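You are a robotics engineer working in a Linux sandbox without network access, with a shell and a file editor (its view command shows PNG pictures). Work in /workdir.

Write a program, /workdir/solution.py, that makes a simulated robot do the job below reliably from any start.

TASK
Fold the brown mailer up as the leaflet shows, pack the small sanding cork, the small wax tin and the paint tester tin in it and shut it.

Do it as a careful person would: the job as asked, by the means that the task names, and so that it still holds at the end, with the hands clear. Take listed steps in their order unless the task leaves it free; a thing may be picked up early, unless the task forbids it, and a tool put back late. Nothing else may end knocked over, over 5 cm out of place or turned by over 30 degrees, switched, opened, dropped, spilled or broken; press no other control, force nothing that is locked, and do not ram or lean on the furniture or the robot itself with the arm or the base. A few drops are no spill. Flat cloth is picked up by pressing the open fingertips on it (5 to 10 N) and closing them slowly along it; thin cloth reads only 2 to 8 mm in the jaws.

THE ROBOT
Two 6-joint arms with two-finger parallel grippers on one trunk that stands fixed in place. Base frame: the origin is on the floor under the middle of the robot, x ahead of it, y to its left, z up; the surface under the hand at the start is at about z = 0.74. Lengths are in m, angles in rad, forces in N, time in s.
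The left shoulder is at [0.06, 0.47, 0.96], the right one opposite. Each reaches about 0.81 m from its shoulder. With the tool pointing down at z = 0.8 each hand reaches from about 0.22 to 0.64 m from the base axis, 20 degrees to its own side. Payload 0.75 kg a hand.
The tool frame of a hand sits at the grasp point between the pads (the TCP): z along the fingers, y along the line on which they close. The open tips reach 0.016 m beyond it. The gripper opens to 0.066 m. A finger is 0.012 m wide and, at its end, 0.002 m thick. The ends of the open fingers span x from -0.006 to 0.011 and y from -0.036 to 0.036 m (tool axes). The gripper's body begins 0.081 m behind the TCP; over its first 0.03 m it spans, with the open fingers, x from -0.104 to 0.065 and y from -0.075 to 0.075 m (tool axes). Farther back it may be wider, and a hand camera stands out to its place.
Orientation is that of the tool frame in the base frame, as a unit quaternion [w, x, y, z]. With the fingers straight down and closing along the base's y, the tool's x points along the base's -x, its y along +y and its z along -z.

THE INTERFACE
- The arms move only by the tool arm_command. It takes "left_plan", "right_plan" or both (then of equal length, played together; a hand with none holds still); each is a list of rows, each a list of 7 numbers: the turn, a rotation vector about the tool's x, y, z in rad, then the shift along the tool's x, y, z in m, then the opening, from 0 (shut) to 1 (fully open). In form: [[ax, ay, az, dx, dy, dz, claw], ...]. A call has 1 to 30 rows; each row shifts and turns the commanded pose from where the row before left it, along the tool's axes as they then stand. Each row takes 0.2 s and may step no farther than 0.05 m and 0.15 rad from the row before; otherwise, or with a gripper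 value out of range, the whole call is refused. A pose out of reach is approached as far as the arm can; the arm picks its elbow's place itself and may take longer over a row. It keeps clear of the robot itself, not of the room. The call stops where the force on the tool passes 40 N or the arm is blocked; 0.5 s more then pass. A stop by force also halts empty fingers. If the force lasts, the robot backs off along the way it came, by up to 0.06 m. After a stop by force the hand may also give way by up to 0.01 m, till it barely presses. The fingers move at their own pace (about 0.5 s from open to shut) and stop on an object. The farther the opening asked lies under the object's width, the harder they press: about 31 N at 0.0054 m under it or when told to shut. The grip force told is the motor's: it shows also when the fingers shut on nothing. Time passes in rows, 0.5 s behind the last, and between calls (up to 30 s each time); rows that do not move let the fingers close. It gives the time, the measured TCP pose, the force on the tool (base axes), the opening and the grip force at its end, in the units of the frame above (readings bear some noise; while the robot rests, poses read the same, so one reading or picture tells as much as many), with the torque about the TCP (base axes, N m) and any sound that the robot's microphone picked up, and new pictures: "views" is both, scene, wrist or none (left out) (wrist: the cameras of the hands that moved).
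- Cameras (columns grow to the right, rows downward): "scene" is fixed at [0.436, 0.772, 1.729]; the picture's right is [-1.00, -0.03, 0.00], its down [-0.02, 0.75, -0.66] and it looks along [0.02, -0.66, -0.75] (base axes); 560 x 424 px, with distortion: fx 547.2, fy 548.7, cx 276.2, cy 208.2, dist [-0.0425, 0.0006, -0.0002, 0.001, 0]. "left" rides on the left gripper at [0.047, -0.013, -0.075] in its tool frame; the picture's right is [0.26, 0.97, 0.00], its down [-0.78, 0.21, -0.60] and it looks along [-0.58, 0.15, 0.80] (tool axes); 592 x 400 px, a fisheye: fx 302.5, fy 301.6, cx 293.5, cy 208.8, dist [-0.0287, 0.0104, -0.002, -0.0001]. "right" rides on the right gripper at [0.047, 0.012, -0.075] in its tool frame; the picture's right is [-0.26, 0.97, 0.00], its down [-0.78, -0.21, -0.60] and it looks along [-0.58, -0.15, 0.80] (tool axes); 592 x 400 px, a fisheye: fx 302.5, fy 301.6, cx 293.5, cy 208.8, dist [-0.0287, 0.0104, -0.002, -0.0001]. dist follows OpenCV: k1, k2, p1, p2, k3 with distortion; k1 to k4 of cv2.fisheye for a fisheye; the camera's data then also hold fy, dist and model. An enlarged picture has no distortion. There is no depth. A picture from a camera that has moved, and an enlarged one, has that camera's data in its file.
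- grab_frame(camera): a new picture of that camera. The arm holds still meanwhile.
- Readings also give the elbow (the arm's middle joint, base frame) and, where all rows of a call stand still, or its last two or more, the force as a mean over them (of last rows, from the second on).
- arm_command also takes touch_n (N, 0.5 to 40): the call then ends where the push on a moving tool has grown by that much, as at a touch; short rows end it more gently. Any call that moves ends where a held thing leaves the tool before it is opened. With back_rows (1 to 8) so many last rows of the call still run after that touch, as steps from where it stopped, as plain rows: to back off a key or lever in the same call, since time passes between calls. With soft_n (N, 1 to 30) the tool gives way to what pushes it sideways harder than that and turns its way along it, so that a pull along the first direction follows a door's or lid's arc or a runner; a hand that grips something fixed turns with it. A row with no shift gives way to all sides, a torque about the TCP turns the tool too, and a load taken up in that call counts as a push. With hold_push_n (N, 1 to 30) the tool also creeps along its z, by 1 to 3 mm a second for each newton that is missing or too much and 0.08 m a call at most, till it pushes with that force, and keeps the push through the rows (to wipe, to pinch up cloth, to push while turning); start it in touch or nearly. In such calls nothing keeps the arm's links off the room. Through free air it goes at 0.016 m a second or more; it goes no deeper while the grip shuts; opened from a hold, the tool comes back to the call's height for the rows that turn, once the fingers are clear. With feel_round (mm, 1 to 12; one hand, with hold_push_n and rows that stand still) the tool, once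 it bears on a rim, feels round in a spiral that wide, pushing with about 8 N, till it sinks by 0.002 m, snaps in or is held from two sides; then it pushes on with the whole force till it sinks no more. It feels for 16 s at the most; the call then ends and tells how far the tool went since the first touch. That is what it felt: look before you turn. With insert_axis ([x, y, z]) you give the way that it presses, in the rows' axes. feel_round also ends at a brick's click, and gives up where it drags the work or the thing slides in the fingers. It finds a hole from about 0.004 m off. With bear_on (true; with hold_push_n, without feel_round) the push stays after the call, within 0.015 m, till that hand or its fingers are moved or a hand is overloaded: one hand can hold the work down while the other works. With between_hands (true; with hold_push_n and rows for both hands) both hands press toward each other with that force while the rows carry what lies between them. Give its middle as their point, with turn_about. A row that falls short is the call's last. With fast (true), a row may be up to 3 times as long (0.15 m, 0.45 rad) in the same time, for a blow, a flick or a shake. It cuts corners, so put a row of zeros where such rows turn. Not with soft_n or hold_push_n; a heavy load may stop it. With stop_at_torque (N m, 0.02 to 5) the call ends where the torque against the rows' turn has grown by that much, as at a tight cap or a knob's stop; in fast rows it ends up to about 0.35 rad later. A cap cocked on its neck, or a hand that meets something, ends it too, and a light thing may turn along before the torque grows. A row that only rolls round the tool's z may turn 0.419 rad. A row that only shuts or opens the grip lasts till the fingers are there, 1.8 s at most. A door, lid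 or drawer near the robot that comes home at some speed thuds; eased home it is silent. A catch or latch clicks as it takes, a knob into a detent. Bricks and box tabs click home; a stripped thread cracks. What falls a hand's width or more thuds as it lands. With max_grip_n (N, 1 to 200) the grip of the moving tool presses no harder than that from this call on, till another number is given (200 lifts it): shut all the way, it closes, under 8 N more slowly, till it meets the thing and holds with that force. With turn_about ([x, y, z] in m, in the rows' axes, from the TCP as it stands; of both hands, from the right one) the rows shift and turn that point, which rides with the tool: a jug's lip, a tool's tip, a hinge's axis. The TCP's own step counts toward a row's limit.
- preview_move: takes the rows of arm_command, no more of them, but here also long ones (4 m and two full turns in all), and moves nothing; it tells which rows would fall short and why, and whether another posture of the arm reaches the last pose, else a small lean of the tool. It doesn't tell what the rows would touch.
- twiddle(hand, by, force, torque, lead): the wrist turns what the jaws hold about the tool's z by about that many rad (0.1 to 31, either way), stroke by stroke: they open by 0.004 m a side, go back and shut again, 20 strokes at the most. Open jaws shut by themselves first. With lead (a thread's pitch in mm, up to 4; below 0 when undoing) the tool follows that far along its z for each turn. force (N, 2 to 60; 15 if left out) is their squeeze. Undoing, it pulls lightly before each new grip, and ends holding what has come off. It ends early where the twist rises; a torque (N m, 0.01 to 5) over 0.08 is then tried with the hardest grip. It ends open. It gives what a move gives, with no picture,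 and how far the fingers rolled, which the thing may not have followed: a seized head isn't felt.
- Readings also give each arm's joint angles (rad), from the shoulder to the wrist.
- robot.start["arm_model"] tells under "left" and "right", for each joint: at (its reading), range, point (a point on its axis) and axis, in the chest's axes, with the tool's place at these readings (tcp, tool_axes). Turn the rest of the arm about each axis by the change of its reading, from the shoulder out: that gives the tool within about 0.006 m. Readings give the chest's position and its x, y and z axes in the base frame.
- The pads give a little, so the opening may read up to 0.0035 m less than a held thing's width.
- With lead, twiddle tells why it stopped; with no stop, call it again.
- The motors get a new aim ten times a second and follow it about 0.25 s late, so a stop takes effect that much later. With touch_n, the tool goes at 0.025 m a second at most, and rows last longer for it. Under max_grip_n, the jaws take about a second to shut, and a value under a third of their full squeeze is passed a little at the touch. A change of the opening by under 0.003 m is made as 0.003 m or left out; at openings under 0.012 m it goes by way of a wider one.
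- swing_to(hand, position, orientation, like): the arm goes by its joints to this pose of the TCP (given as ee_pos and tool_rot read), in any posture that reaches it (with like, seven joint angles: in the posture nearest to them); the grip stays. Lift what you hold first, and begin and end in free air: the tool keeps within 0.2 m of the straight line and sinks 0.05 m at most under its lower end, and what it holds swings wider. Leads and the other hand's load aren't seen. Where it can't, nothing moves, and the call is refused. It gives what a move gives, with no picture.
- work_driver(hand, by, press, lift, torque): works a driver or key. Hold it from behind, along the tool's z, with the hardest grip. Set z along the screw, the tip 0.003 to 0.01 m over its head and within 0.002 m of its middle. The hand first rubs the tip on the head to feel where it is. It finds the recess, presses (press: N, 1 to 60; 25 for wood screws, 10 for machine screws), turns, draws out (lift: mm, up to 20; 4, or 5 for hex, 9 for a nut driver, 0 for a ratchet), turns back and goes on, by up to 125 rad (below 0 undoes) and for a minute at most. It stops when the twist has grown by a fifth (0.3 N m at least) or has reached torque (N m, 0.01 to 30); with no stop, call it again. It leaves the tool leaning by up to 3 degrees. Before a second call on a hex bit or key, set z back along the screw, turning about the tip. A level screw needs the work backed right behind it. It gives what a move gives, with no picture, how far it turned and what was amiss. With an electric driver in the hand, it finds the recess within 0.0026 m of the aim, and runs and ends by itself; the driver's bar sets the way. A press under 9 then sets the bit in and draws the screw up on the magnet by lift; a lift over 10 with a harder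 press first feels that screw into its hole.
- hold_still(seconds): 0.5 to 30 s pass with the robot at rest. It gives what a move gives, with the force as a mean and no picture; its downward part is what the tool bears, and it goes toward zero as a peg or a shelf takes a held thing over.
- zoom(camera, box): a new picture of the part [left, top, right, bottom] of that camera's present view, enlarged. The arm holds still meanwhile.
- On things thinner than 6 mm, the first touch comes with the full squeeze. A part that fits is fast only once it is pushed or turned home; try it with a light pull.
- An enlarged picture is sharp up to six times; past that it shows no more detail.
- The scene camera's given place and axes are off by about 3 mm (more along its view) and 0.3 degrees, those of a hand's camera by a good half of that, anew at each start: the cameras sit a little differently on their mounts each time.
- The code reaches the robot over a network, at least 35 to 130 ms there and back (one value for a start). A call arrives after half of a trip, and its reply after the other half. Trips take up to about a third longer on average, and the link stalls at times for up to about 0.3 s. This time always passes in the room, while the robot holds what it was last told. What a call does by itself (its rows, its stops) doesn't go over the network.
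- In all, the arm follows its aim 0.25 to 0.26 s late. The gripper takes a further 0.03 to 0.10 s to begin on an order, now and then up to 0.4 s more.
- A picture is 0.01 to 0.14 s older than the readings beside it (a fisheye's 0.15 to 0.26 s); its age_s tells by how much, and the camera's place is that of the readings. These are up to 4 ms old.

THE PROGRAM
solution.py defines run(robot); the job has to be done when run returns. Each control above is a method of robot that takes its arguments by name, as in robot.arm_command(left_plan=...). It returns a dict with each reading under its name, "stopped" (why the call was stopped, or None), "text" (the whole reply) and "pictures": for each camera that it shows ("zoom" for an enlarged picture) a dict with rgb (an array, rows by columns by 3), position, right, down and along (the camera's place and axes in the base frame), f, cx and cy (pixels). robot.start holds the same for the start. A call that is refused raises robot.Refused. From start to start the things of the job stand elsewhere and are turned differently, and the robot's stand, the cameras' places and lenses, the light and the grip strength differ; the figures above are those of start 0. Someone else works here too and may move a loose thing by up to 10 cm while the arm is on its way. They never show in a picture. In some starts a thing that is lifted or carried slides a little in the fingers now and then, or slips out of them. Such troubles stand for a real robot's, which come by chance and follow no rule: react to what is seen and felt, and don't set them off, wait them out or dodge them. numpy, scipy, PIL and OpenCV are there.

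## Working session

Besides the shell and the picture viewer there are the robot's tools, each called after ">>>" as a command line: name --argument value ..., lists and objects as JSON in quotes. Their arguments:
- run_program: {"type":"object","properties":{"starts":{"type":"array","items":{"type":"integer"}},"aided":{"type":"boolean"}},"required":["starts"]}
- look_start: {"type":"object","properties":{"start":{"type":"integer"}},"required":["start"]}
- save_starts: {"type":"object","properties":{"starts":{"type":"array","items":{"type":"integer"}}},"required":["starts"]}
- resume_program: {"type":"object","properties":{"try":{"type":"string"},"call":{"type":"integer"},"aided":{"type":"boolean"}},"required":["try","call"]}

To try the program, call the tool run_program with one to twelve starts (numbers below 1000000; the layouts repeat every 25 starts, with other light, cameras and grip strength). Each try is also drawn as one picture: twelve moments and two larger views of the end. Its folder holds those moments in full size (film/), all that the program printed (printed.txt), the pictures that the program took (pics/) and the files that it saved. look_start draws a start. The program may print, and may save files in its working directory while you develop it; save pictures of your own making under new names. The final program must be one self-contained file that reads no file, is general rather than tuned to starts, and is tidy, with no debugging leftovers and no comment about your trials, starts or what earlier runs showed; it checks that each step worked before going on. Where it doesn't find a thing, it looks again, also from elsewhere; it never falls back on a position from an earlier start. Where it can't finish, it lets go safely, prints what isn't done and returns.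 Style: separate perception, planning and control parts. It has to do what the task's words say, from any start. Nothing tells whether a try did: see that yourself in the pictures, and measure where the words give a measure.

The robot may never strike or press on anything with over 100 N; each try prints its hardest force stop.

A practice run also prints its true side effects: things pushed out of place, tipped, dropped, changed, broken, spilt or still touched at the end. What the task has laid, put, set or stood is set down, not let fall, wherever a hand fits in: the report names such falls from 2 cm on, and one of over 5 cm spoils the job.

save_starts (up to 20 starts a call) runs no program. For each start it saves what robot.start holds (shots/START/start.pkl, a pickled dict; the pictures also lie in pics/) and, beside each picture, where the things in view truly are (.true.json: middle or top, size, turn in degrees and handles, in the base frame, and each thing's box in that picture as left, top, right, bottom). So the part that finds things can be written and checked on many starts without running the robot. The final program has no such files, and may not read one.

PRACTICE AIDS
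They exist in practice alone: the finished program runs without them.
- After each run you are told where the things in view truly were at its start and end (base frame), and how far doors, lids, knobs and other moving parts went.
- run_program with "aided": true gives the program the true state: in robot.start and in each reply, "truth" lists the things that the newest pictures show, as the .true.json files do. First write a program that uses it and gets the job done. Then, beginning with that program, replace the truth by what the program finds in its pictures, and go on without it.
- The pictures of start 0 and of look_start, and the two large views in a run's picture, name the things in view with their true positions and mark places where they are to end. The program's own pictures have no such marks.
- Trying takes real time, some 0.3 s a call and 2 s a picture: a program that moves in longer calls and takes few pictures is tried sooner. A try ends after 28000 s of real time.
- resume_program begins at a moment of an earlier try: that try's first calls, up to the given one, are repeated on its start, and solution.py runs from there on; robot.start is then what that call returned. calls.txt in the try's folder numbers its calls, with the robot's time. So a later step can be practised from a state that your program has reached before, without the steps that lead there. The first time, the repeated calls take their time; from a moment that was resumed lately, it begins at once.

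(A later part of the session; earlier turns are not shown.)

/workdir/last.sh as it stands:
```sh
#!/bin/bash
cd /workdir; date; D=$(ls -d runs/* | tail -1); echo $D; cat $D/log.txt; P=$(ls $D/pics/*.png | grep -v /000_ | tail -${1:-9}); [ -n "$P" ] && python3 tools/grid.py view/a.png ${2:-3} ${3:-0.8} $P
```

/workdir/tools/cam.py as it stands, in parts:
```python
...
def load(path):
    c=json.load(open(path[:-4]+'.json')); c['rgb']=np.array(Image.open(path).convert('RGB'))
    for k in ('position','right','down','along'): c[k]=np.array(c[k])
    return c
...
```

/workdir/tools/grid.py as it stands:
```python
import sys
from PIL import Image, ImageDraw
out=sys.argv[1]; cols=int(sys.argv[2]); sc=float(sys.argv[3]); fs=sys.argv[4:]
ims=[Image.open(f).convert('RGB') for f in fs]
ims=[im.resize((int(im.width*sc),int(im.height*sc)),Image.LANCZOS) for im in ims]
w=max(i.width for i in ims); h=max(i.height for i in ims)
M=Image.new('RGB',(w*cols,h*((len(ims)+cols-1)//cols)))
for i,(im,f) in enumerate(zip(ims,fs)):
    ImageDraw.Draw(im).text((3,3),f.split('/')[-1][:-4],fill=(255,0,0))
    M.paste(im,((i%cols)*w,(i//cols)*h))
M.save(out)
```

>>> resume_program --try "053_start19" --call 344 --aided true

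```text
start 19: the program ran to its end; ended at 847 s after 71 calls; force stops 0; side effects: none; picture: runs/054_start19/film.png
truly, at the start (base frame, m): brown mailer middle [0.297, -0.059, 0.741], turned -90.0 degrees; small sanding cork middle [0.324, 0.331, 0.749], turned 111.0 degrees; brown mailer inside top [0.301, -0.059, 0.743], turned -90.0 degrees; small wax tin middle [0.401, 0.208, 0.75], turned 74.0 degrees; paint tester tin middle [0.493, 0.274, 0.753], turned -133.0 degrees; brown mailer back wall middle [0.38, -0.059, 0.741], turned to -0.0 degrees (shut 90.0, open 0.0); brown mailer left back ear middle [0.378, 0.05, 0.741], turned to 0.0 degrees (shut 90.0, open 0.0); brown mailer left outer wall middle [0.296, 0.058, 0.741], turned to -0.0 degrees (shut 90.0, open 0.0); brown mailer left wall top middle [0.296, 0.091, 0.741], turned to 0.0 degrees (shut 90.0, open 0.0); brown mailer lid middle [0.461, -0.059, 0.741], turned to -0.0 degrees (shut 90.0, open 0.0); brown mailer left lid wing middle [0.461, 0.04, 0.741], turned to 0.0 degrees (shut 90.0, open 0.0); brown mailer front wall middle [0.214, -0.059, 0.741], turned to -0.0 degrees (shut 90.0, open 0.0); brown mailer left inner wall middle [0.296, 0.123, 0.741], turned to 0.0 degrees (shut 90.0, open 0.0); brown mailer left front ear middle [0.215, 0.049, 0.741], turned to -0.0 degrees (shut 90.0, open 0.0); brown mailer right back ear middle [0.378, -0.167, 0.741], turned to 0.0 degrees (shut 90.0, open 0.0); brown mailer right outer wall middle [0.297, -0.177, 0.741], turned to -0.0 degrees (shut 90.0, open 0.0)
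truly, at the end (base frame, m): brown mailer middle [0.44, 0.038, 0.741], turned -89.0 degrees; small sanding cork middle [0.445, -0.007, 0.752], turned 94.0 degrees; small wax tin middle [0.464, 0.048, 0.753], turned 31.0 degrees; paint tester tin middle [0.427, 0.085, 0.756], turned -136.0 degrees; brown mailer right wall top middle [0.441, -0.048, 0.8], turned to 85.0 degrees (shut 90.0, open 0.0); brown mailer right lid wing middle [0.442, -0.038, 0.778], turned to 93.6 degrees (shut 90.0, open 0.0); brown mailer right outer wall middle [0.441, -0.051, 0.771], turned to 89.5 degrees (shut 90.0, open 0.0); brown mailer right inner wall middle [0.441, -0.044, 0.772], turned to 94.3 degrees (shut 90.0, open 0.0); brown mailer lid middle [0.441, 0.038, 0.799], turned to 89.6 degrees (shut 90.0, open 0.0); brown mailer tuck flap middle [0.389, 0.037, 0.773], turned to 89.9 degrees (shut 90.0, open 0.0); brown mailer left wall top middle [0.439, 0.123, 0.8], turned to 81.8 degrees (shut 90.0, open 0.0); brown mailer front wall middle [0.386, 0.037, 0.77], turned to 89.3 degrees (shut 90.0, open 0.0); brown mailer back wall middle [0.494, 0.038, 0.771], turned to 90.7 degrees (shut 90.0, open 0.0); brown mailer left outer wall middle [0.439, 0.126, 0.771], turned to 89.6 degrees (shut 90.0, open 0.0); brown mailer left inner wall middle [0.439, 0.119, 0.772], turned to 97.4 degrees (shut 90.0, open 0.0); brown mailer left lid wing middle [0.439, 0.113, 0.778], turned to 93.6 degrees (shut 90.0, open 0.0)
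truly, parts that move: brown mailer back wall turns from 90 (shut) to 0 (open) degrees: -0 at the start, -0 to 91.3 on the way, 90.7 at the end; brown mailer left back ear turns from 90 (shut) to 0 (open) degrees: 0 at the start, 0 to 0 on the way, 0 at the end; brown mailer left outer wall turns from 90 (shut) to 0 (open) degrees: -0 at the start, -0 to 90.4 on the way, 89.6 at the end; brown mailer left wall top turns from 90 (shut) to 0 (open) degrees: 0 at the start, 0 to 81.9 on the way, 81.8 at the end; brown mailer lid turns from 90 (shut) to 0 (open) degrees: -0 at the start, -6 to 89.6 on the way, 89.6 at the end; brown mailer left lid wing turns from 90 (shut) to 0 (open) degrees: 0 at the start, 0 to 172 on the way, 93.6 at the end; brown mailer front wall turns from 90 (shut) to 0 (open) degrees: -0 at the start, -0 to 89.6 on the way, 89.3 at the end; brown mailer left inner wall turns from 90 (shut) to 0 (open) degrees: 0 at the start, 0 to 98.1 on the way, 97.4 at the end
```

```bash
cd /workdir && ./last.sh 3 3 0.7
```

```text
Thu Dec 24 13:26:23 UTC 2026
runs/054_start19
346 l [-10  80  75] miss [0.2 0.3 0.6] f [ 0.6 -1.  -2. ] w50 front=89 back=90 feL=90 beL=90 oL=90 tL=81 iL=98 wL=1 feR=90 beR=90 oR=90 tR=84 iR=96 box 426 36 741 yaw -89 tilt 0
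348 l [-10  80  65] miss [ 0.8  3.  -0.7] f [  1.   -1.6 -12.6] w50  box 425 36 744 yaw -89 tilt 2
hold [-36.2  86.9  59.9]
352 r [ 30  62 114] miss [-6.2 -5.5 -2.1] f [-2.1  4.   1.4] w2 lid=-3 wR=118 box 423 36 742 yaw -90 tilt 0
354 r [ 28  88 114] miss [ 1.2  1.3 -0.9] f [-2.8  2.2  2.6] w24 lid=-0 wR=69 
359 r [ 50  62 117] miss [-1.  -2.1  2.4] f [-1.2 -0.5 -0.3] w44 wR=117 box 423 37 744 yaw -90 tilt 2
360 r [ 55  44 117] miss [-1.4 -2.6  2.1] f [ 0.4 -2.3 -1.5] w9 wR=169 
362 r [ 55 105 117] miss [-0.5 -0.3 -1.2] f [-1.   1.1  0.6] w33 wR=94 
364 l [ -9 136 133] miss [ 0.3  0.4 -0.7] f [-0.5  0.2 -0.2] w50  box 425 41 741 yaw -87 tilt 0
370 r [-10  80  67] miss [-0.7  4.3  0.2] f [  3.4  -4.2 -12.5] w49  box 425 41 749 yaw -87 tilt 5
hold [-37.6  88.6  62.5]
373 l [ 56 106 113] miss [ 1.3 -0.8  2.6] f [ 0.4 -0.5 -0.8] w2 lid=-2 
374 l [ 32  62 114] miss [-8.  -4.4 -4. ] f [0.3 1.8 0.3] w2 lid=-6 wL=117 box 421 39 744 yaw -85 tilt 2
376 l [ 30  88 114] miss [ 0.1  0.6 -0.5] f [-1.5  1.2  1.2] w24 lid=-1 wL=68 
380 l [ 49  90 118] miss [-0.2  0.6  0.4] f [ 0.5 -0.8 -0.3] w44 wL=73 
381 l [ 50  62 118] miss [-1.6 -0.7  0.5] f [-0.5 -1.6 -0.6] w44 wL=120 box 422 37 744 yaw -87 tilt 2
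382 l [ 55  44 117] miss [4.9 3.5 1.6] f [-0.8 -3.4 -0.7] w10 wL=167 box 427 35 744 yaw -89 tilt 2
384 l [ 55 105 117] miss [-0.7  0.2 -1.1] f [0.  0.1 0.4] w34 wL=94 box 427 35 742 yaw -89 tilt 1
CHECKPOINT wings 385 t 756.0 real 255
389 l [ 24  57 161] miss [-2.3 -1.3  0.7] f [ 1.6 -1.1 -1.9] w2 lid=3 tuck=90 
391 l [ 31  57 182] miss [-0.9  0.7 -0.4] f [ 1.8 -2.  -0.7] w24 lid=1 tuck=52 box 428 33 741 yaw -90 tilt 0
CHECKPOINT tuck 393 t None real 307
396 l [ 11   6 155] miss [5.2 2.7 3.9] f [-0.2 -1.7 -1.7] w43 back=91 lid=14 tuck=58 
397 l [ -9   6 138] miss [3.6 1.  5.1] f [ 0.2 -1.6 -2.6] w43 lid=26 tuck=78 wR=98 
398 l [-19   5 121] miss [ 0.9 -0.5  5.4] f [ 1.5 -1.6 -6. ] w37 lid=37 tuck=91 wR=100 
399 l [-24   5 108] miss [-2.5 -2.3  2.6] f [ 3.  -2.2  0.1] w33 lid=48 tuck=105 wR=104 
400 l [-31   5  90] miss [-4.  -3.4  2.1] f [ 2.9 -1.8 -1.6] w32 lid=60 tuck=107 wR=115 
401 l [-34   5  83] miss [-1.4 -4.2  4.8] f [ 1.5 -0.5 -2.7] w31 lid=63 tuck=105 wR=120 
  call 402 {'stopped': 'stopped in row 2 (left hand): the held thing left the tool; the commanded pose is now the measured one'}
403 l [-37   5  77] miss [ 0.6 -2.9  5. ] f [ 0.7 -0.4 -1.6] w28 lid=69 tuck=103 tR=85 iR=94 wR=98 box 431 36 741 yaw -88 tilt 0
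405 l [-31  10  77] miss [-0.5 -6.  10.4] f [ 0.4  0.1 -7. ] w0 lid=75 tuck=100 wR=94 box 441 36 741 yaw -89 tilt 0
406 l [-32  10  69] miss [ 1.4 -6.  10.4] f [-1.8  2.7 -4.8] w0 lid=78 tuck=98 
407 l [-33  10  62] miss [ 1.6 -5.6 12.2] f [ 0.2  0.1 -8.5] w0 lid=82 tuck=96 
408 l [-33  10  62] miss [-0.5 -0.4  0.1] f [-2.   2.8 -4.6] w0 lid=88 tuck=91 box 440 38 741 yaw -89 tilt 0
410 l [-20  10 104] miss [ 3.  -1.9  8.1] f [-2.4  2.7 -3.2] w0 lid=90 tuck=90 
411 l [-18  16 205] miss [ 0.9 -1.  10.4] f [-0.8  0.6 -5.3] w0  
412 r [ -7 132 137] miss [ 1.1 -1.7  9.5] f [ 1.8 -1.8 -3.2] w50  
 
CHECKPOINT shut 415 t None real 409
```

View /workdir/view/a.png

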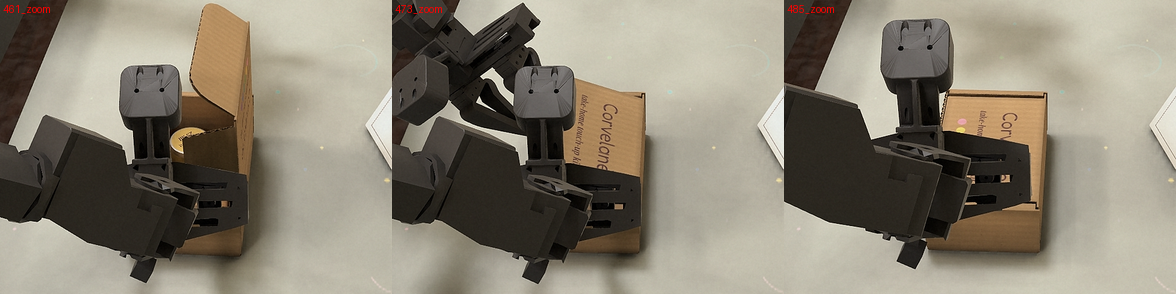

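```bash
cd /workdir && cat tools/top.py && python3 tools/top.py view/a.png $(seq 0 24) && python3 - <<'EOF'
import json,glob,pickle
import numpy as np
for s in range(25):
    d=json.load(open(glob.glob(f'/workdir/shots/{s}/pics/*scene.true.json')[0]))['things']
    for c in ('left','right'): d+=json.load(open(glob.glob(f'/workdir/shots/{s}/pics/*{c}.true.json')[0]))['things']
    T={t['name']:t for t in d}; st=pickle.load(open(f'/workdir/shots/{s}/start.pkl','rb'))
    f=lambda n:'%4d %4d'%tuple(np.array(T[n]['centre'][:2])*1000) if n in T else '   ?    ?'
    print('%2d'%s,f('brown mailer'),'%4d z%d|'%((T['brown mailer']['yaw']+270)%360-180,T['brown mailer']['centre'][2]*1000),f('small sanding cork'),'|',f('small wax tin'),'|',f('paint tester tin'),'| cam',np.round(st['pictures']['scene']['position'],1),[(n[:9],f(n)) for n in T if not any(k in n for k in('mailer','cork','tin'))])
print({n:{tuple(t['size']) for s in range(25) for t in json.load(open(glob.glob(f'/workdir/shots/{s}/pics/*scene.true.json')[0]))['things'] if t['name']==n} for n in ('brown mailer','small sanding cork','small wax tin','paint tester tin')})
EOF
```

```text
import sys,pickle,json,glob
exec(''.join(open(f).read() for f in sorted(glob.glob('/workdir/src/*.py'))))
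ims=[]
for n in map(int,sys.argv[2:]):
    s=pickle.load(open(f'/workdir/shots/{n}/start.pkl','rb')); v=View(s['pictures']['scene'])
    S=3.2
    xs=np.arange(900,-50,-S); ys=np.arange(600,-600,-S)
    P=np.stack([*np.meshgrid(xs,ys,indexing='ij'),np.full((len(xs),len(ys)),740.)],-1)
    p=v.project(P).astype(np.float32); im=cv2.remap(v.rgb[...,::-1].copy(),p[...,0],p[...,1],cv2.INTER_LINEAR)
    for x in range(0,901,100):
        for y in range(-600,601,100): cv2.circle(im,(int((600-y)/S),int((900-x)/S)),2 if (x,y) in((0,0),(300,0),(600,0)) else 1,(0,0,255),-1)
    cv2.putText(im,str(n),(3,18),0,.6,(0,255,255),2); ims.append(im)
while len(ims)%5: ims.append(ims[0]*0)
cv2.imwrite(sys.argv[1],np.vstack([np.hstack(ims[i:i+5]) for i in range(0,len(ims),5)]))
 0  346 -193    5 z741|  631   61 |  469   52 |  619  216 | cam [0.4 0.8 1.7] []
 1  375  -88  -54 z742|  295  214 |  441  224 |  590  232 | cam [ 0.1 -0.6  1.6] []
 2  301 -124   25 z741|  541  229 |  304  237 |  487  127 | cam [ 0.4 -0.6  1.5] []
 3  398 -101  -26 z741|  458  174 |  284   90 |  576   23 | cam [ 0.2 -0.8  1.3] []
 4  493 -242  -33 z741|  360  -24 |  326  100 |  533   14 | cam [ 0.3 -0.9  1.4] []
 5  327  -82  -11 z741|  454   26 |  504  224 |  364  197 | cam [ 0.4 -0.7  1.4] []
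 6  355 -141  -10 z742|  571  206 |  295  119 |  406  202 | cam [0.2 0.6 1.4] []
 7  406 -163  -11 z741|  456  106 |  328  172 |  340   67 | cam [0.2 0.9 1.7] []
 8  234  -98    1 z741|  332  101 |  422  166 |  444  245 | cam [ 0.1 -0.8  1.4] []
 9  330 -315   23 z742|  294  206 |  316   32 |  497  -28 | cam [ 0.2 -0.9  1.3] []
10  355  -33  -33 z741|  558  206 |  305  241 |  427  221 | cam [0.  1.3 1.7] []
11  326 -136   18 z741|  311  147 |  283   26 |  408  154 | cam [0.3 0.7 1.3] []
12  306  -81    1 z741|  571  224 |  425  131 |  310  177 | cam [0.2 0.7 1.4] []
13  339 -198  -21 z741|  589  -52 |  517  192 |  311  108 | cam [ 0.2 -0.8  1.4] []
14  382 -235  -15 z741|  576 -106 |  484  210 |  519   34 | cam [ 0.3 -1.   1.7] []
15  259   -7  -12 z741|  466  323 |  436  170 |  314  268 | cam [ 0.2 -1.   1.6] []
16  372    6  -33 z742|  471  314 |  530  134 |  323  217 | cam [-0.3 -0.7  2.2] [('gilt orna', ' 555  505')]
17  343 -159   30 z741|  371  151 |  503  277 |  322  234 | cam [0.3 0.8 1.4] []
18  391 -201  -24 z741|  383  150 |  420   70 |  531   98 | cam [ 0.2 -1.1  1.6] []
19  297  -59    0 z741|  324  331 |  401  208 |  493  274 | cam [ 0.5 -0.7  1.4] []
20  399 -178  -38 z741|  375  121 |  506   77 |  277  132 | cam [ 0.1 -0.7  1.5] []
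21  415 -153  -85 z742|  412  106 |  311  180 |  422  195 | cam [ 0.2 -0.8  1.4] []
22  339  -79   39 z742|  352  291 |  464  269 |  629  189 | cam [0.1 0.6 1.5] []
23  448  -99 -138 z742|  575   98 |  301  217 |  389  148 | cam [0.5 0.7 1.3] []
24  424 -118  -92 z742|  470   74 |  506  216 |  332  167 | cam [ 0.3 -0.6  1.5] []
{'brown mailer': {(0.176, 0.108, 0.003)}, 'small sanding cork': {(0.044, 0.068, 0.019)}, 'small wax tin': {(0.05, 0.05, 0.02)}, 'paint tester tin': {(0.044, 0.044, 0.026)}}
```

View /workdir/view/a.png

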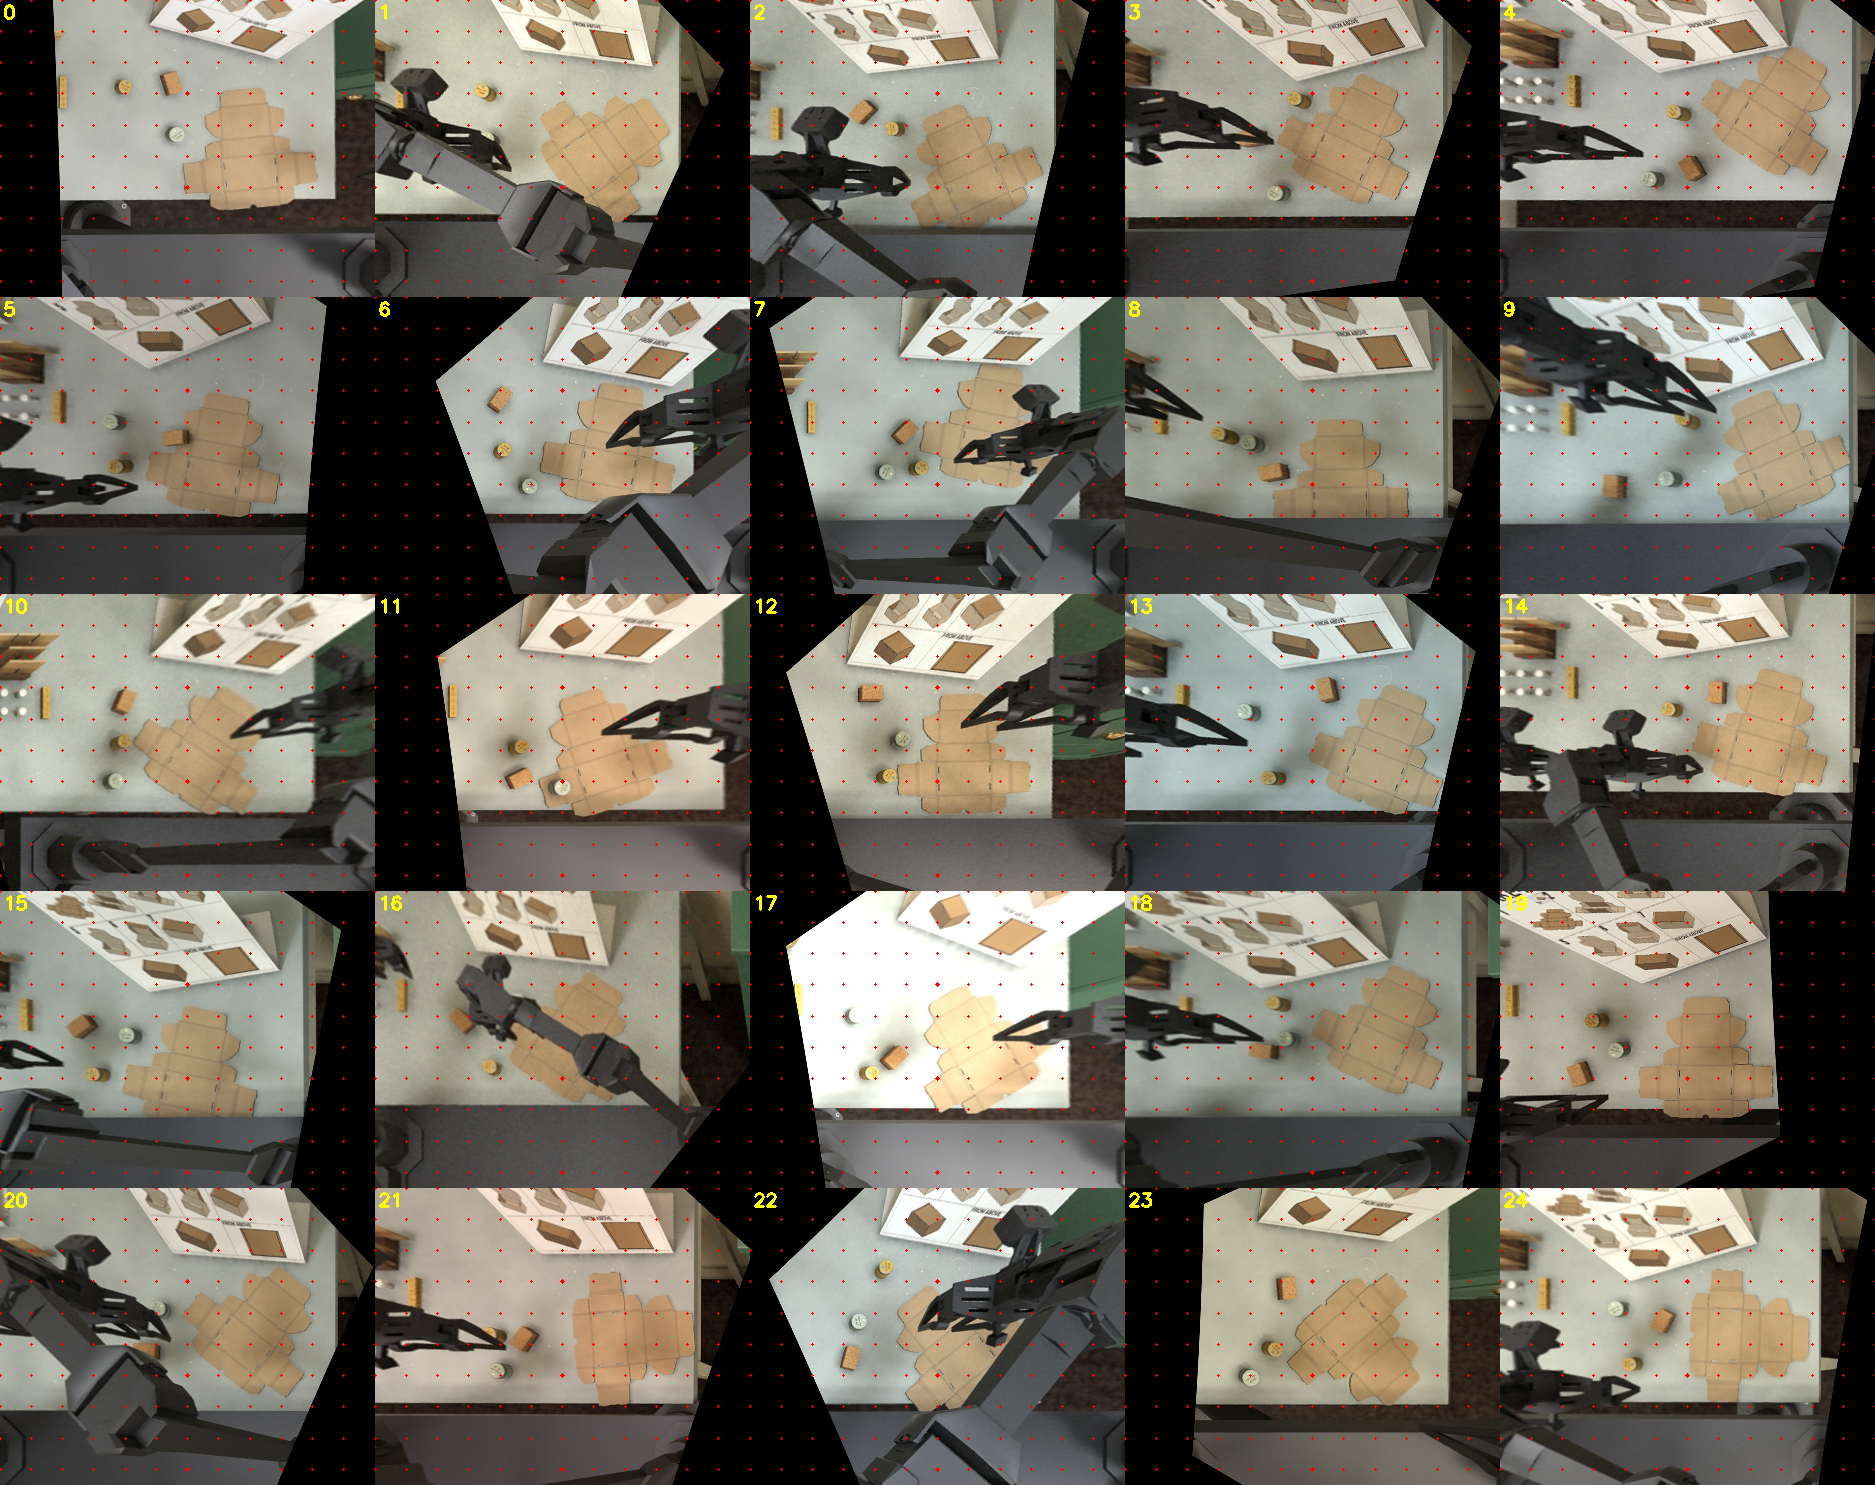

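```bash
cd /workdir && for r in 023 027; do echo "## $r"; sed -n '/^CK=/,$p' runs/${r}_*/solution.py | tail -n +2 | head -16; done; head -30 runs/023*/log.txt | cut -c1-130; head -36 runs/026*/log.txt | cut -c1-140
```

```text
## 023
def run(robot):
    use_truth(); j=restore(robot); j.look()
    s=under_ear(BACK); j.approach(RIGHT,s[0])
    j.do(RIGHT,s[1:4],8); j.do(RIGHT,s[4:5]); j.do(RIGHT,s[5:])
    for A in ((10,20),(30,40),(50,60),(70,85)): j.do(RIGHT,wall_by_ear(BACK,A,2))
    dev_zoom(j); j.do(RIGHT,wall_by_ear(BACK,(70,55,40),0)); j.do(RIGHT,[ear_held(BACK,40,35).opened(40)]);  j.withdraw(RIGHT,100); j.withdraw(LEFT,100); j.look(); dev_zoom(j); save(j,'back1')
    j.press(LEFT,side_hold(BACK),20); j.look()
    a0=j.mailer.folds['back']-8
    if a0<20: return
    j.approach(RIGHT,wall_over(BACK,[a0])[0],100)
    for A in ((45,60,75),(90,105),(120,135),(150,165)): j.do(RIGHT,wall_over(BACK,A))
    dev_zoom(j); j.do(RIGHT,wall_over(BACK,(145,125,105,85,65))); j.withdraw(RIGHT,100); j.look(); dev_zoom(j); save(j,'back2')
## 027
def run(robot):
    use_truth(); j=restore(robot); j.look()
    relocate(j,RIGHT,on_table(420,-50,0)); j.stand_by(RIGHT)
    x,y,_=thing(j,'wax'); carry_thing(j,LEFT,on_table(400,216,0),on_table(410,350,0),50)
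    j.stand_by(LEFT); relocate(j,RIGHT,on_table(435,0,0)); j.stand_by(RIGHT); save(j,'walls')
    for side in (RIGHT,LEFT):
        j.press(-side,side_hold(1),15); j.look()
        for end in (FRONT,BACK):
            S=crimp(j.mailer.folds,(EAR_AT[end],LEFT),end*84,-90-end*31); j.approach(side,S[0]); j.do(side,S[1:4]); j.do(side,S[4:7]); j.do(side,S[7:]); j.rig.wait(2)
            j.do(side,[S[7],S[6].opened(40)]); j.do(side,[S[6].opened(40).moved([0,15,45]),S[6].opened(40).moved([0,70,70])]); j.look()
        j.withdraw(-side); j.stand_by(LEFT,RIGHT)
    dev_zoom(j); save(j,'ears')
54 r [ 82 129  39] miss [-1.  -0.1 -0.6] f [ 0.4 -0.3 -1.1] w62 beR=11 box [0.317, -0.01, 0.741] -89.0 0
55 r [90 85 32] miss [ 1.5  0.6 -0.3] f [-0.1 -0.5 -0.9] w62 beR=21 
56 r [92 70 28] miss [ 1.   0.6 -0.2] f [-0.7  0.3  0.1] w62 beR=34 
57 r [92 90  7] miss [ 1.7 -3.5  2.8] f [ 0.3 -0.1 -1.7] w2 beR=48 box [0.317, -0.009, 0.741] -89.0 0
58 r [88 90 20] miss [ 1. -2.  1.] f [ 0.2 -0.9 -0.2] w2 back=18 beR=49 box [0.317, -0.01, 0.741] -89.0 0
59 r [79 90 30] miss [ 1.  -0.1  0.4] f [ 0.8 -2.8 -2.5] w2 back=38 
60 r [69 91 37] miss [ 0.5  1.1 -0.1] f [-0.2 -2.3 -1.4] w2 back=58 beR=39 
61 r [54 92 40] miss [0.7 0.6 0.3] f [-0.6 -2.  -1.4] w2 back=82 beR=28 
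63 r [79 90 30] miss [ 1.9 -0.5  0.5] f [-2.1  1.9 -0.9] w2 back=37 beR=49 box [0.317, -0.009, 0.741] -89.0 0
64 r [80 92 29] miss [ 1.4 -0.   0.4] f [-0.7  0.6  1.3] w40 back=34 beR=25 
65 r [ 85 164 124] miss [ 0.6  0.7 -0.9] f [ 0.4 -0.9 -1.4] w40  
66 l [-21 131  94] miss [-0.9 -1.3  0.3] f [-0.3  1.3 -1.5] w40  
CHECKPOINT back1 67 t None real 96
69 l [ 10 110  17] miss [ 0.   0.8 -0.5] f [ 0.7 -1.5 -1.7] w62  
70 l [ 10 110   7] miss [-0.6 -0.  -0.2] f [ 0.1 -0.  -6.1] w62  
71 l [ 10 110   7] miss [-2.6  0.2 -0.6] f [  3.4  -4.2 -22.5] w62  box [0.317, -0.009, 0.742] -89.0 0
73 r [93 70 16] miss [18.3 18.  -0.2] f [-2.1 -6.5 -4. ] w0 back=16 beR=23 box [0.317, -0.009, 0.741] -89.0 0
74 r [69 70 41] miss [25.7 16.8  3.9] f [-5.  -5.5 -3.6] w0 back=43 lid=-2 beR=32 wR=-7 box [0.318, -0.009, 0.741] -89.0 0
75 r [48 70 43] miss [33.1 17.  11.3] f [-3.9 -9.3 -7.8] w0 back=59 beR=43 wR=-4 box [0.317, -0.009, 0.741] -89.0 0
76 r [28 70 34] miss [45.  17.8 22.6] f [  1.6 -19.4 -19.9] w0 back=67 beR=57 wR=-2 
77 r [15 70 17] miss [65.4 18.9 36.9] f [  2.8 -25.3 -28.7] w0 back=59 beR=50 
79 r [76 70 37] miss [5.5 0.6 2.7] f [-1.2 -0.5 -2.4] w0 back=20 feL=5 beL=3 oL=5 beR=23 wR=2 box [0.302, 0.016, 0.749] -95.0 5
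80 r [112 141 128] miss [-32.6 -32.9  -9.6] f [ 5.4 13.1 11.6] w0 back=11 feL=7 beL=7 oL=6 tL=19 iL=3 beR=-1 wR=-7 box [0.303, -0.
CHECKPOINT back2 81 t None real 131
70 r [ 76 100  25] miss [ 0.4 -0.8 -0.4] f [-0.1  0.4  0.8] w36 back=34 beR=25 box [0.317, -0.009, 0.741] -89.0 0
71 r [ 76 100  25] miss [ 1.1 -2.1  0.5] f [-0.3  0.7  0. ] w2 beR=23 box [0.317, -0.01, 0.742] -89.0 0
72 r [95 92 33] miss [-1.1 -2.1  1.4] f [ 1.3 -0.7 -2.5] w2 front=1 back=88 beR=3 box [0.343, -0.008, 0.742] -81.0 0
73 r [113  85  24] miss [ 2.5 -0.9  2.9] f [ 2.1 -2.5 -3.8] w3 back=139 beR=-15 box [0.371, -0.006, 0.742] -72.0 1
75 r [140  81  33] miss [ 2.6 -1.   3.7] f [ 1.  -1.3 -2.2] w2 back=86 feR=1 beR=4 oR=3 tR=4 box [0.37, -0.012, 0.759] -68.0 8
76 r [180  96  33] miss [-0.1 -3.   3. ] f [ 1.  -0.1 -0.6] w2 back=85 tR=3 box [0.426, -0.007, 0.757] -81.0 7
77 r [180  93  36] miss [1.1 0.4 0.8] f [ 0.4 -0.5  0.1] w36 back=81 iL=2 beR=3 tR=1 box [0.427, -0.008, 0.746] -82.0 2
78 r [191 156 111] miss [ 1.3 -0.4  0.2] f [-0.7  0.4  0. ] w36 tL=2 
CHECKPOINT back2 80 t None real 56
82 l [-16  56  17] miss [-0.3  0.3 -0. ] f [-0.2  0.5  0.8] w36 oL=2 
83 l [-16  56   7] miss [-0.7 -0.4 -0.6] f [ 0.8 -0.8 -5.4] w36 tL=10 iL=9 oR=1 box [0.427, -0.008, 0.741] -82.0 0
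84 l [-16  56   6] miss [-2.1  0.1 -0.2] f [  3.8  -5.5 -21.6] w36  
86 r [-78 107  13] miss [1.2 0.8 0.4] f [ 1.9 -1.8 -4.9] w62  
87 r [-78 107   3] miss [ 2.4 -0.5  1.8] f [ 0.2 -0.7 -9. ] w62  
88 r [-78 107   5] miss [ 1.7 -1.   0.2] f [-0.8  0.6 -1.4] w62  
89 r [-78 103   5] miss [-1.  -1.1  0.8] f [  1.2  -6.8 -10.4] w64  
90 r [-78  93  27] miss [-0.8  0.7 -1.8] f [ 0.5 -4.7  1.8] w64 front=0 feR=35 
91 r [-79 108  36] miss [ 0.9 -0.  -0.1] f [-0.1  0.1  0. ] w62 feR=12 
92 r [-77 101 130] miss [ 0.1 -0.2  0.2] f [ 0.8 -0.5 -1.1] w62  
94 r [-82 129  39] miss [ 0.  -0.9  0.8] f [-0.   0.5  0.4] w62  
95 r [-90  85  32] miss [0.8 0.2 0.4] f [ 0.2 -0.5 -0.4] w62 feR=23 
96 r [-92  91   8] miss [ 1.5 -0.1  0.8] f [ 0.1 -0.5 -2.5] w2 front=4 feR=48 box [0.427, -0.007, 0.741] -82.0 0
97 r [-68  91  37] miss [-1.7 -4.2 -0.8] f [-0.8  2.6  3.3] w2 front=54 box [0.426, -0.007, 0.741] -82.0 0
98 r [-86  91  24] miss [-1.4 -1.9 -2.3] f [0.3 0.7 2.3] w2 front=22 box [0.426, -0.008, 0.742] -82.0 0
99 r [-87  89  21] miss [-0.   0.1  0.1] f [ 0.8 -0.8 -0.5] w36 feR=25 box [0.426, -0.008, 0.741] -82.0 0
100 r [-87 132 102] miss [0.7 0.2 0. ] f [ 0.9 -1.2 -2.5] w36 feR=24 
101 l [-18 136  92] miss [ 0.1 -1.3  1.4] f [ 0.9 -0.9 -1. ] w36 tL=3 iL=2 box [0.425, -0.004, 0.745] -82.0 2
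CHECKPOINT front1 101 t 181.9 real 115
103 r [-81 101  20] miss [-0.5  0.3 -0.2] f [ 3.6 -3.5 -4.3] w36  
104 r [-81 101  20] miss [ 1.6  1.  -0. ] f [-0.7  0.1 -0.7] w2  box [0.426, -0.004, 0.746] -82.0 2
105 r [-54  98  33] miss [-0.3 -2.7  2.3] f [ 1.7 -0.7 -3. ] w2 front=78 feR=8 oR=2 box [0.429, 0.002, 0.747] -84.0 3
106 r [-29  94  24] miss [ 0.3 -3.6  4.3] f [ 0.9  0.2 -1.2] w2 front=140 feL=-4 oL=1 iL=1 feR=-21 box [0.439, 0.003, 0.747] -88.0 3
108 r [-57  91  33] miss [1.2 0.5 0.3] f [-0.9  0.7  2.2] w2 front=82 feL=-0 oL=2 tL=4 iL=3 feR=-6 box [0.439, 0.003, 0.746] -89.0 2
109 r [-77  88  33] miss [ 1.5  0.2 -0. ] f [ 1.5 -1.9 -1.9] w2 tL=2 iL=2 feR=-3 box [0.425, 0.001, 0.747] -92.0 3
110 r [-75  88  33] miss [ 0.2 -0.7  0.8] f [ 1.  -0.9 -1.8] w36  box [0.424, 0.0, 0.747] -92.0 3
111 r [-94 148 108] miss [-0.2 -0.5 -1.2] f [-1.1  1.1  0.3] w36  
```

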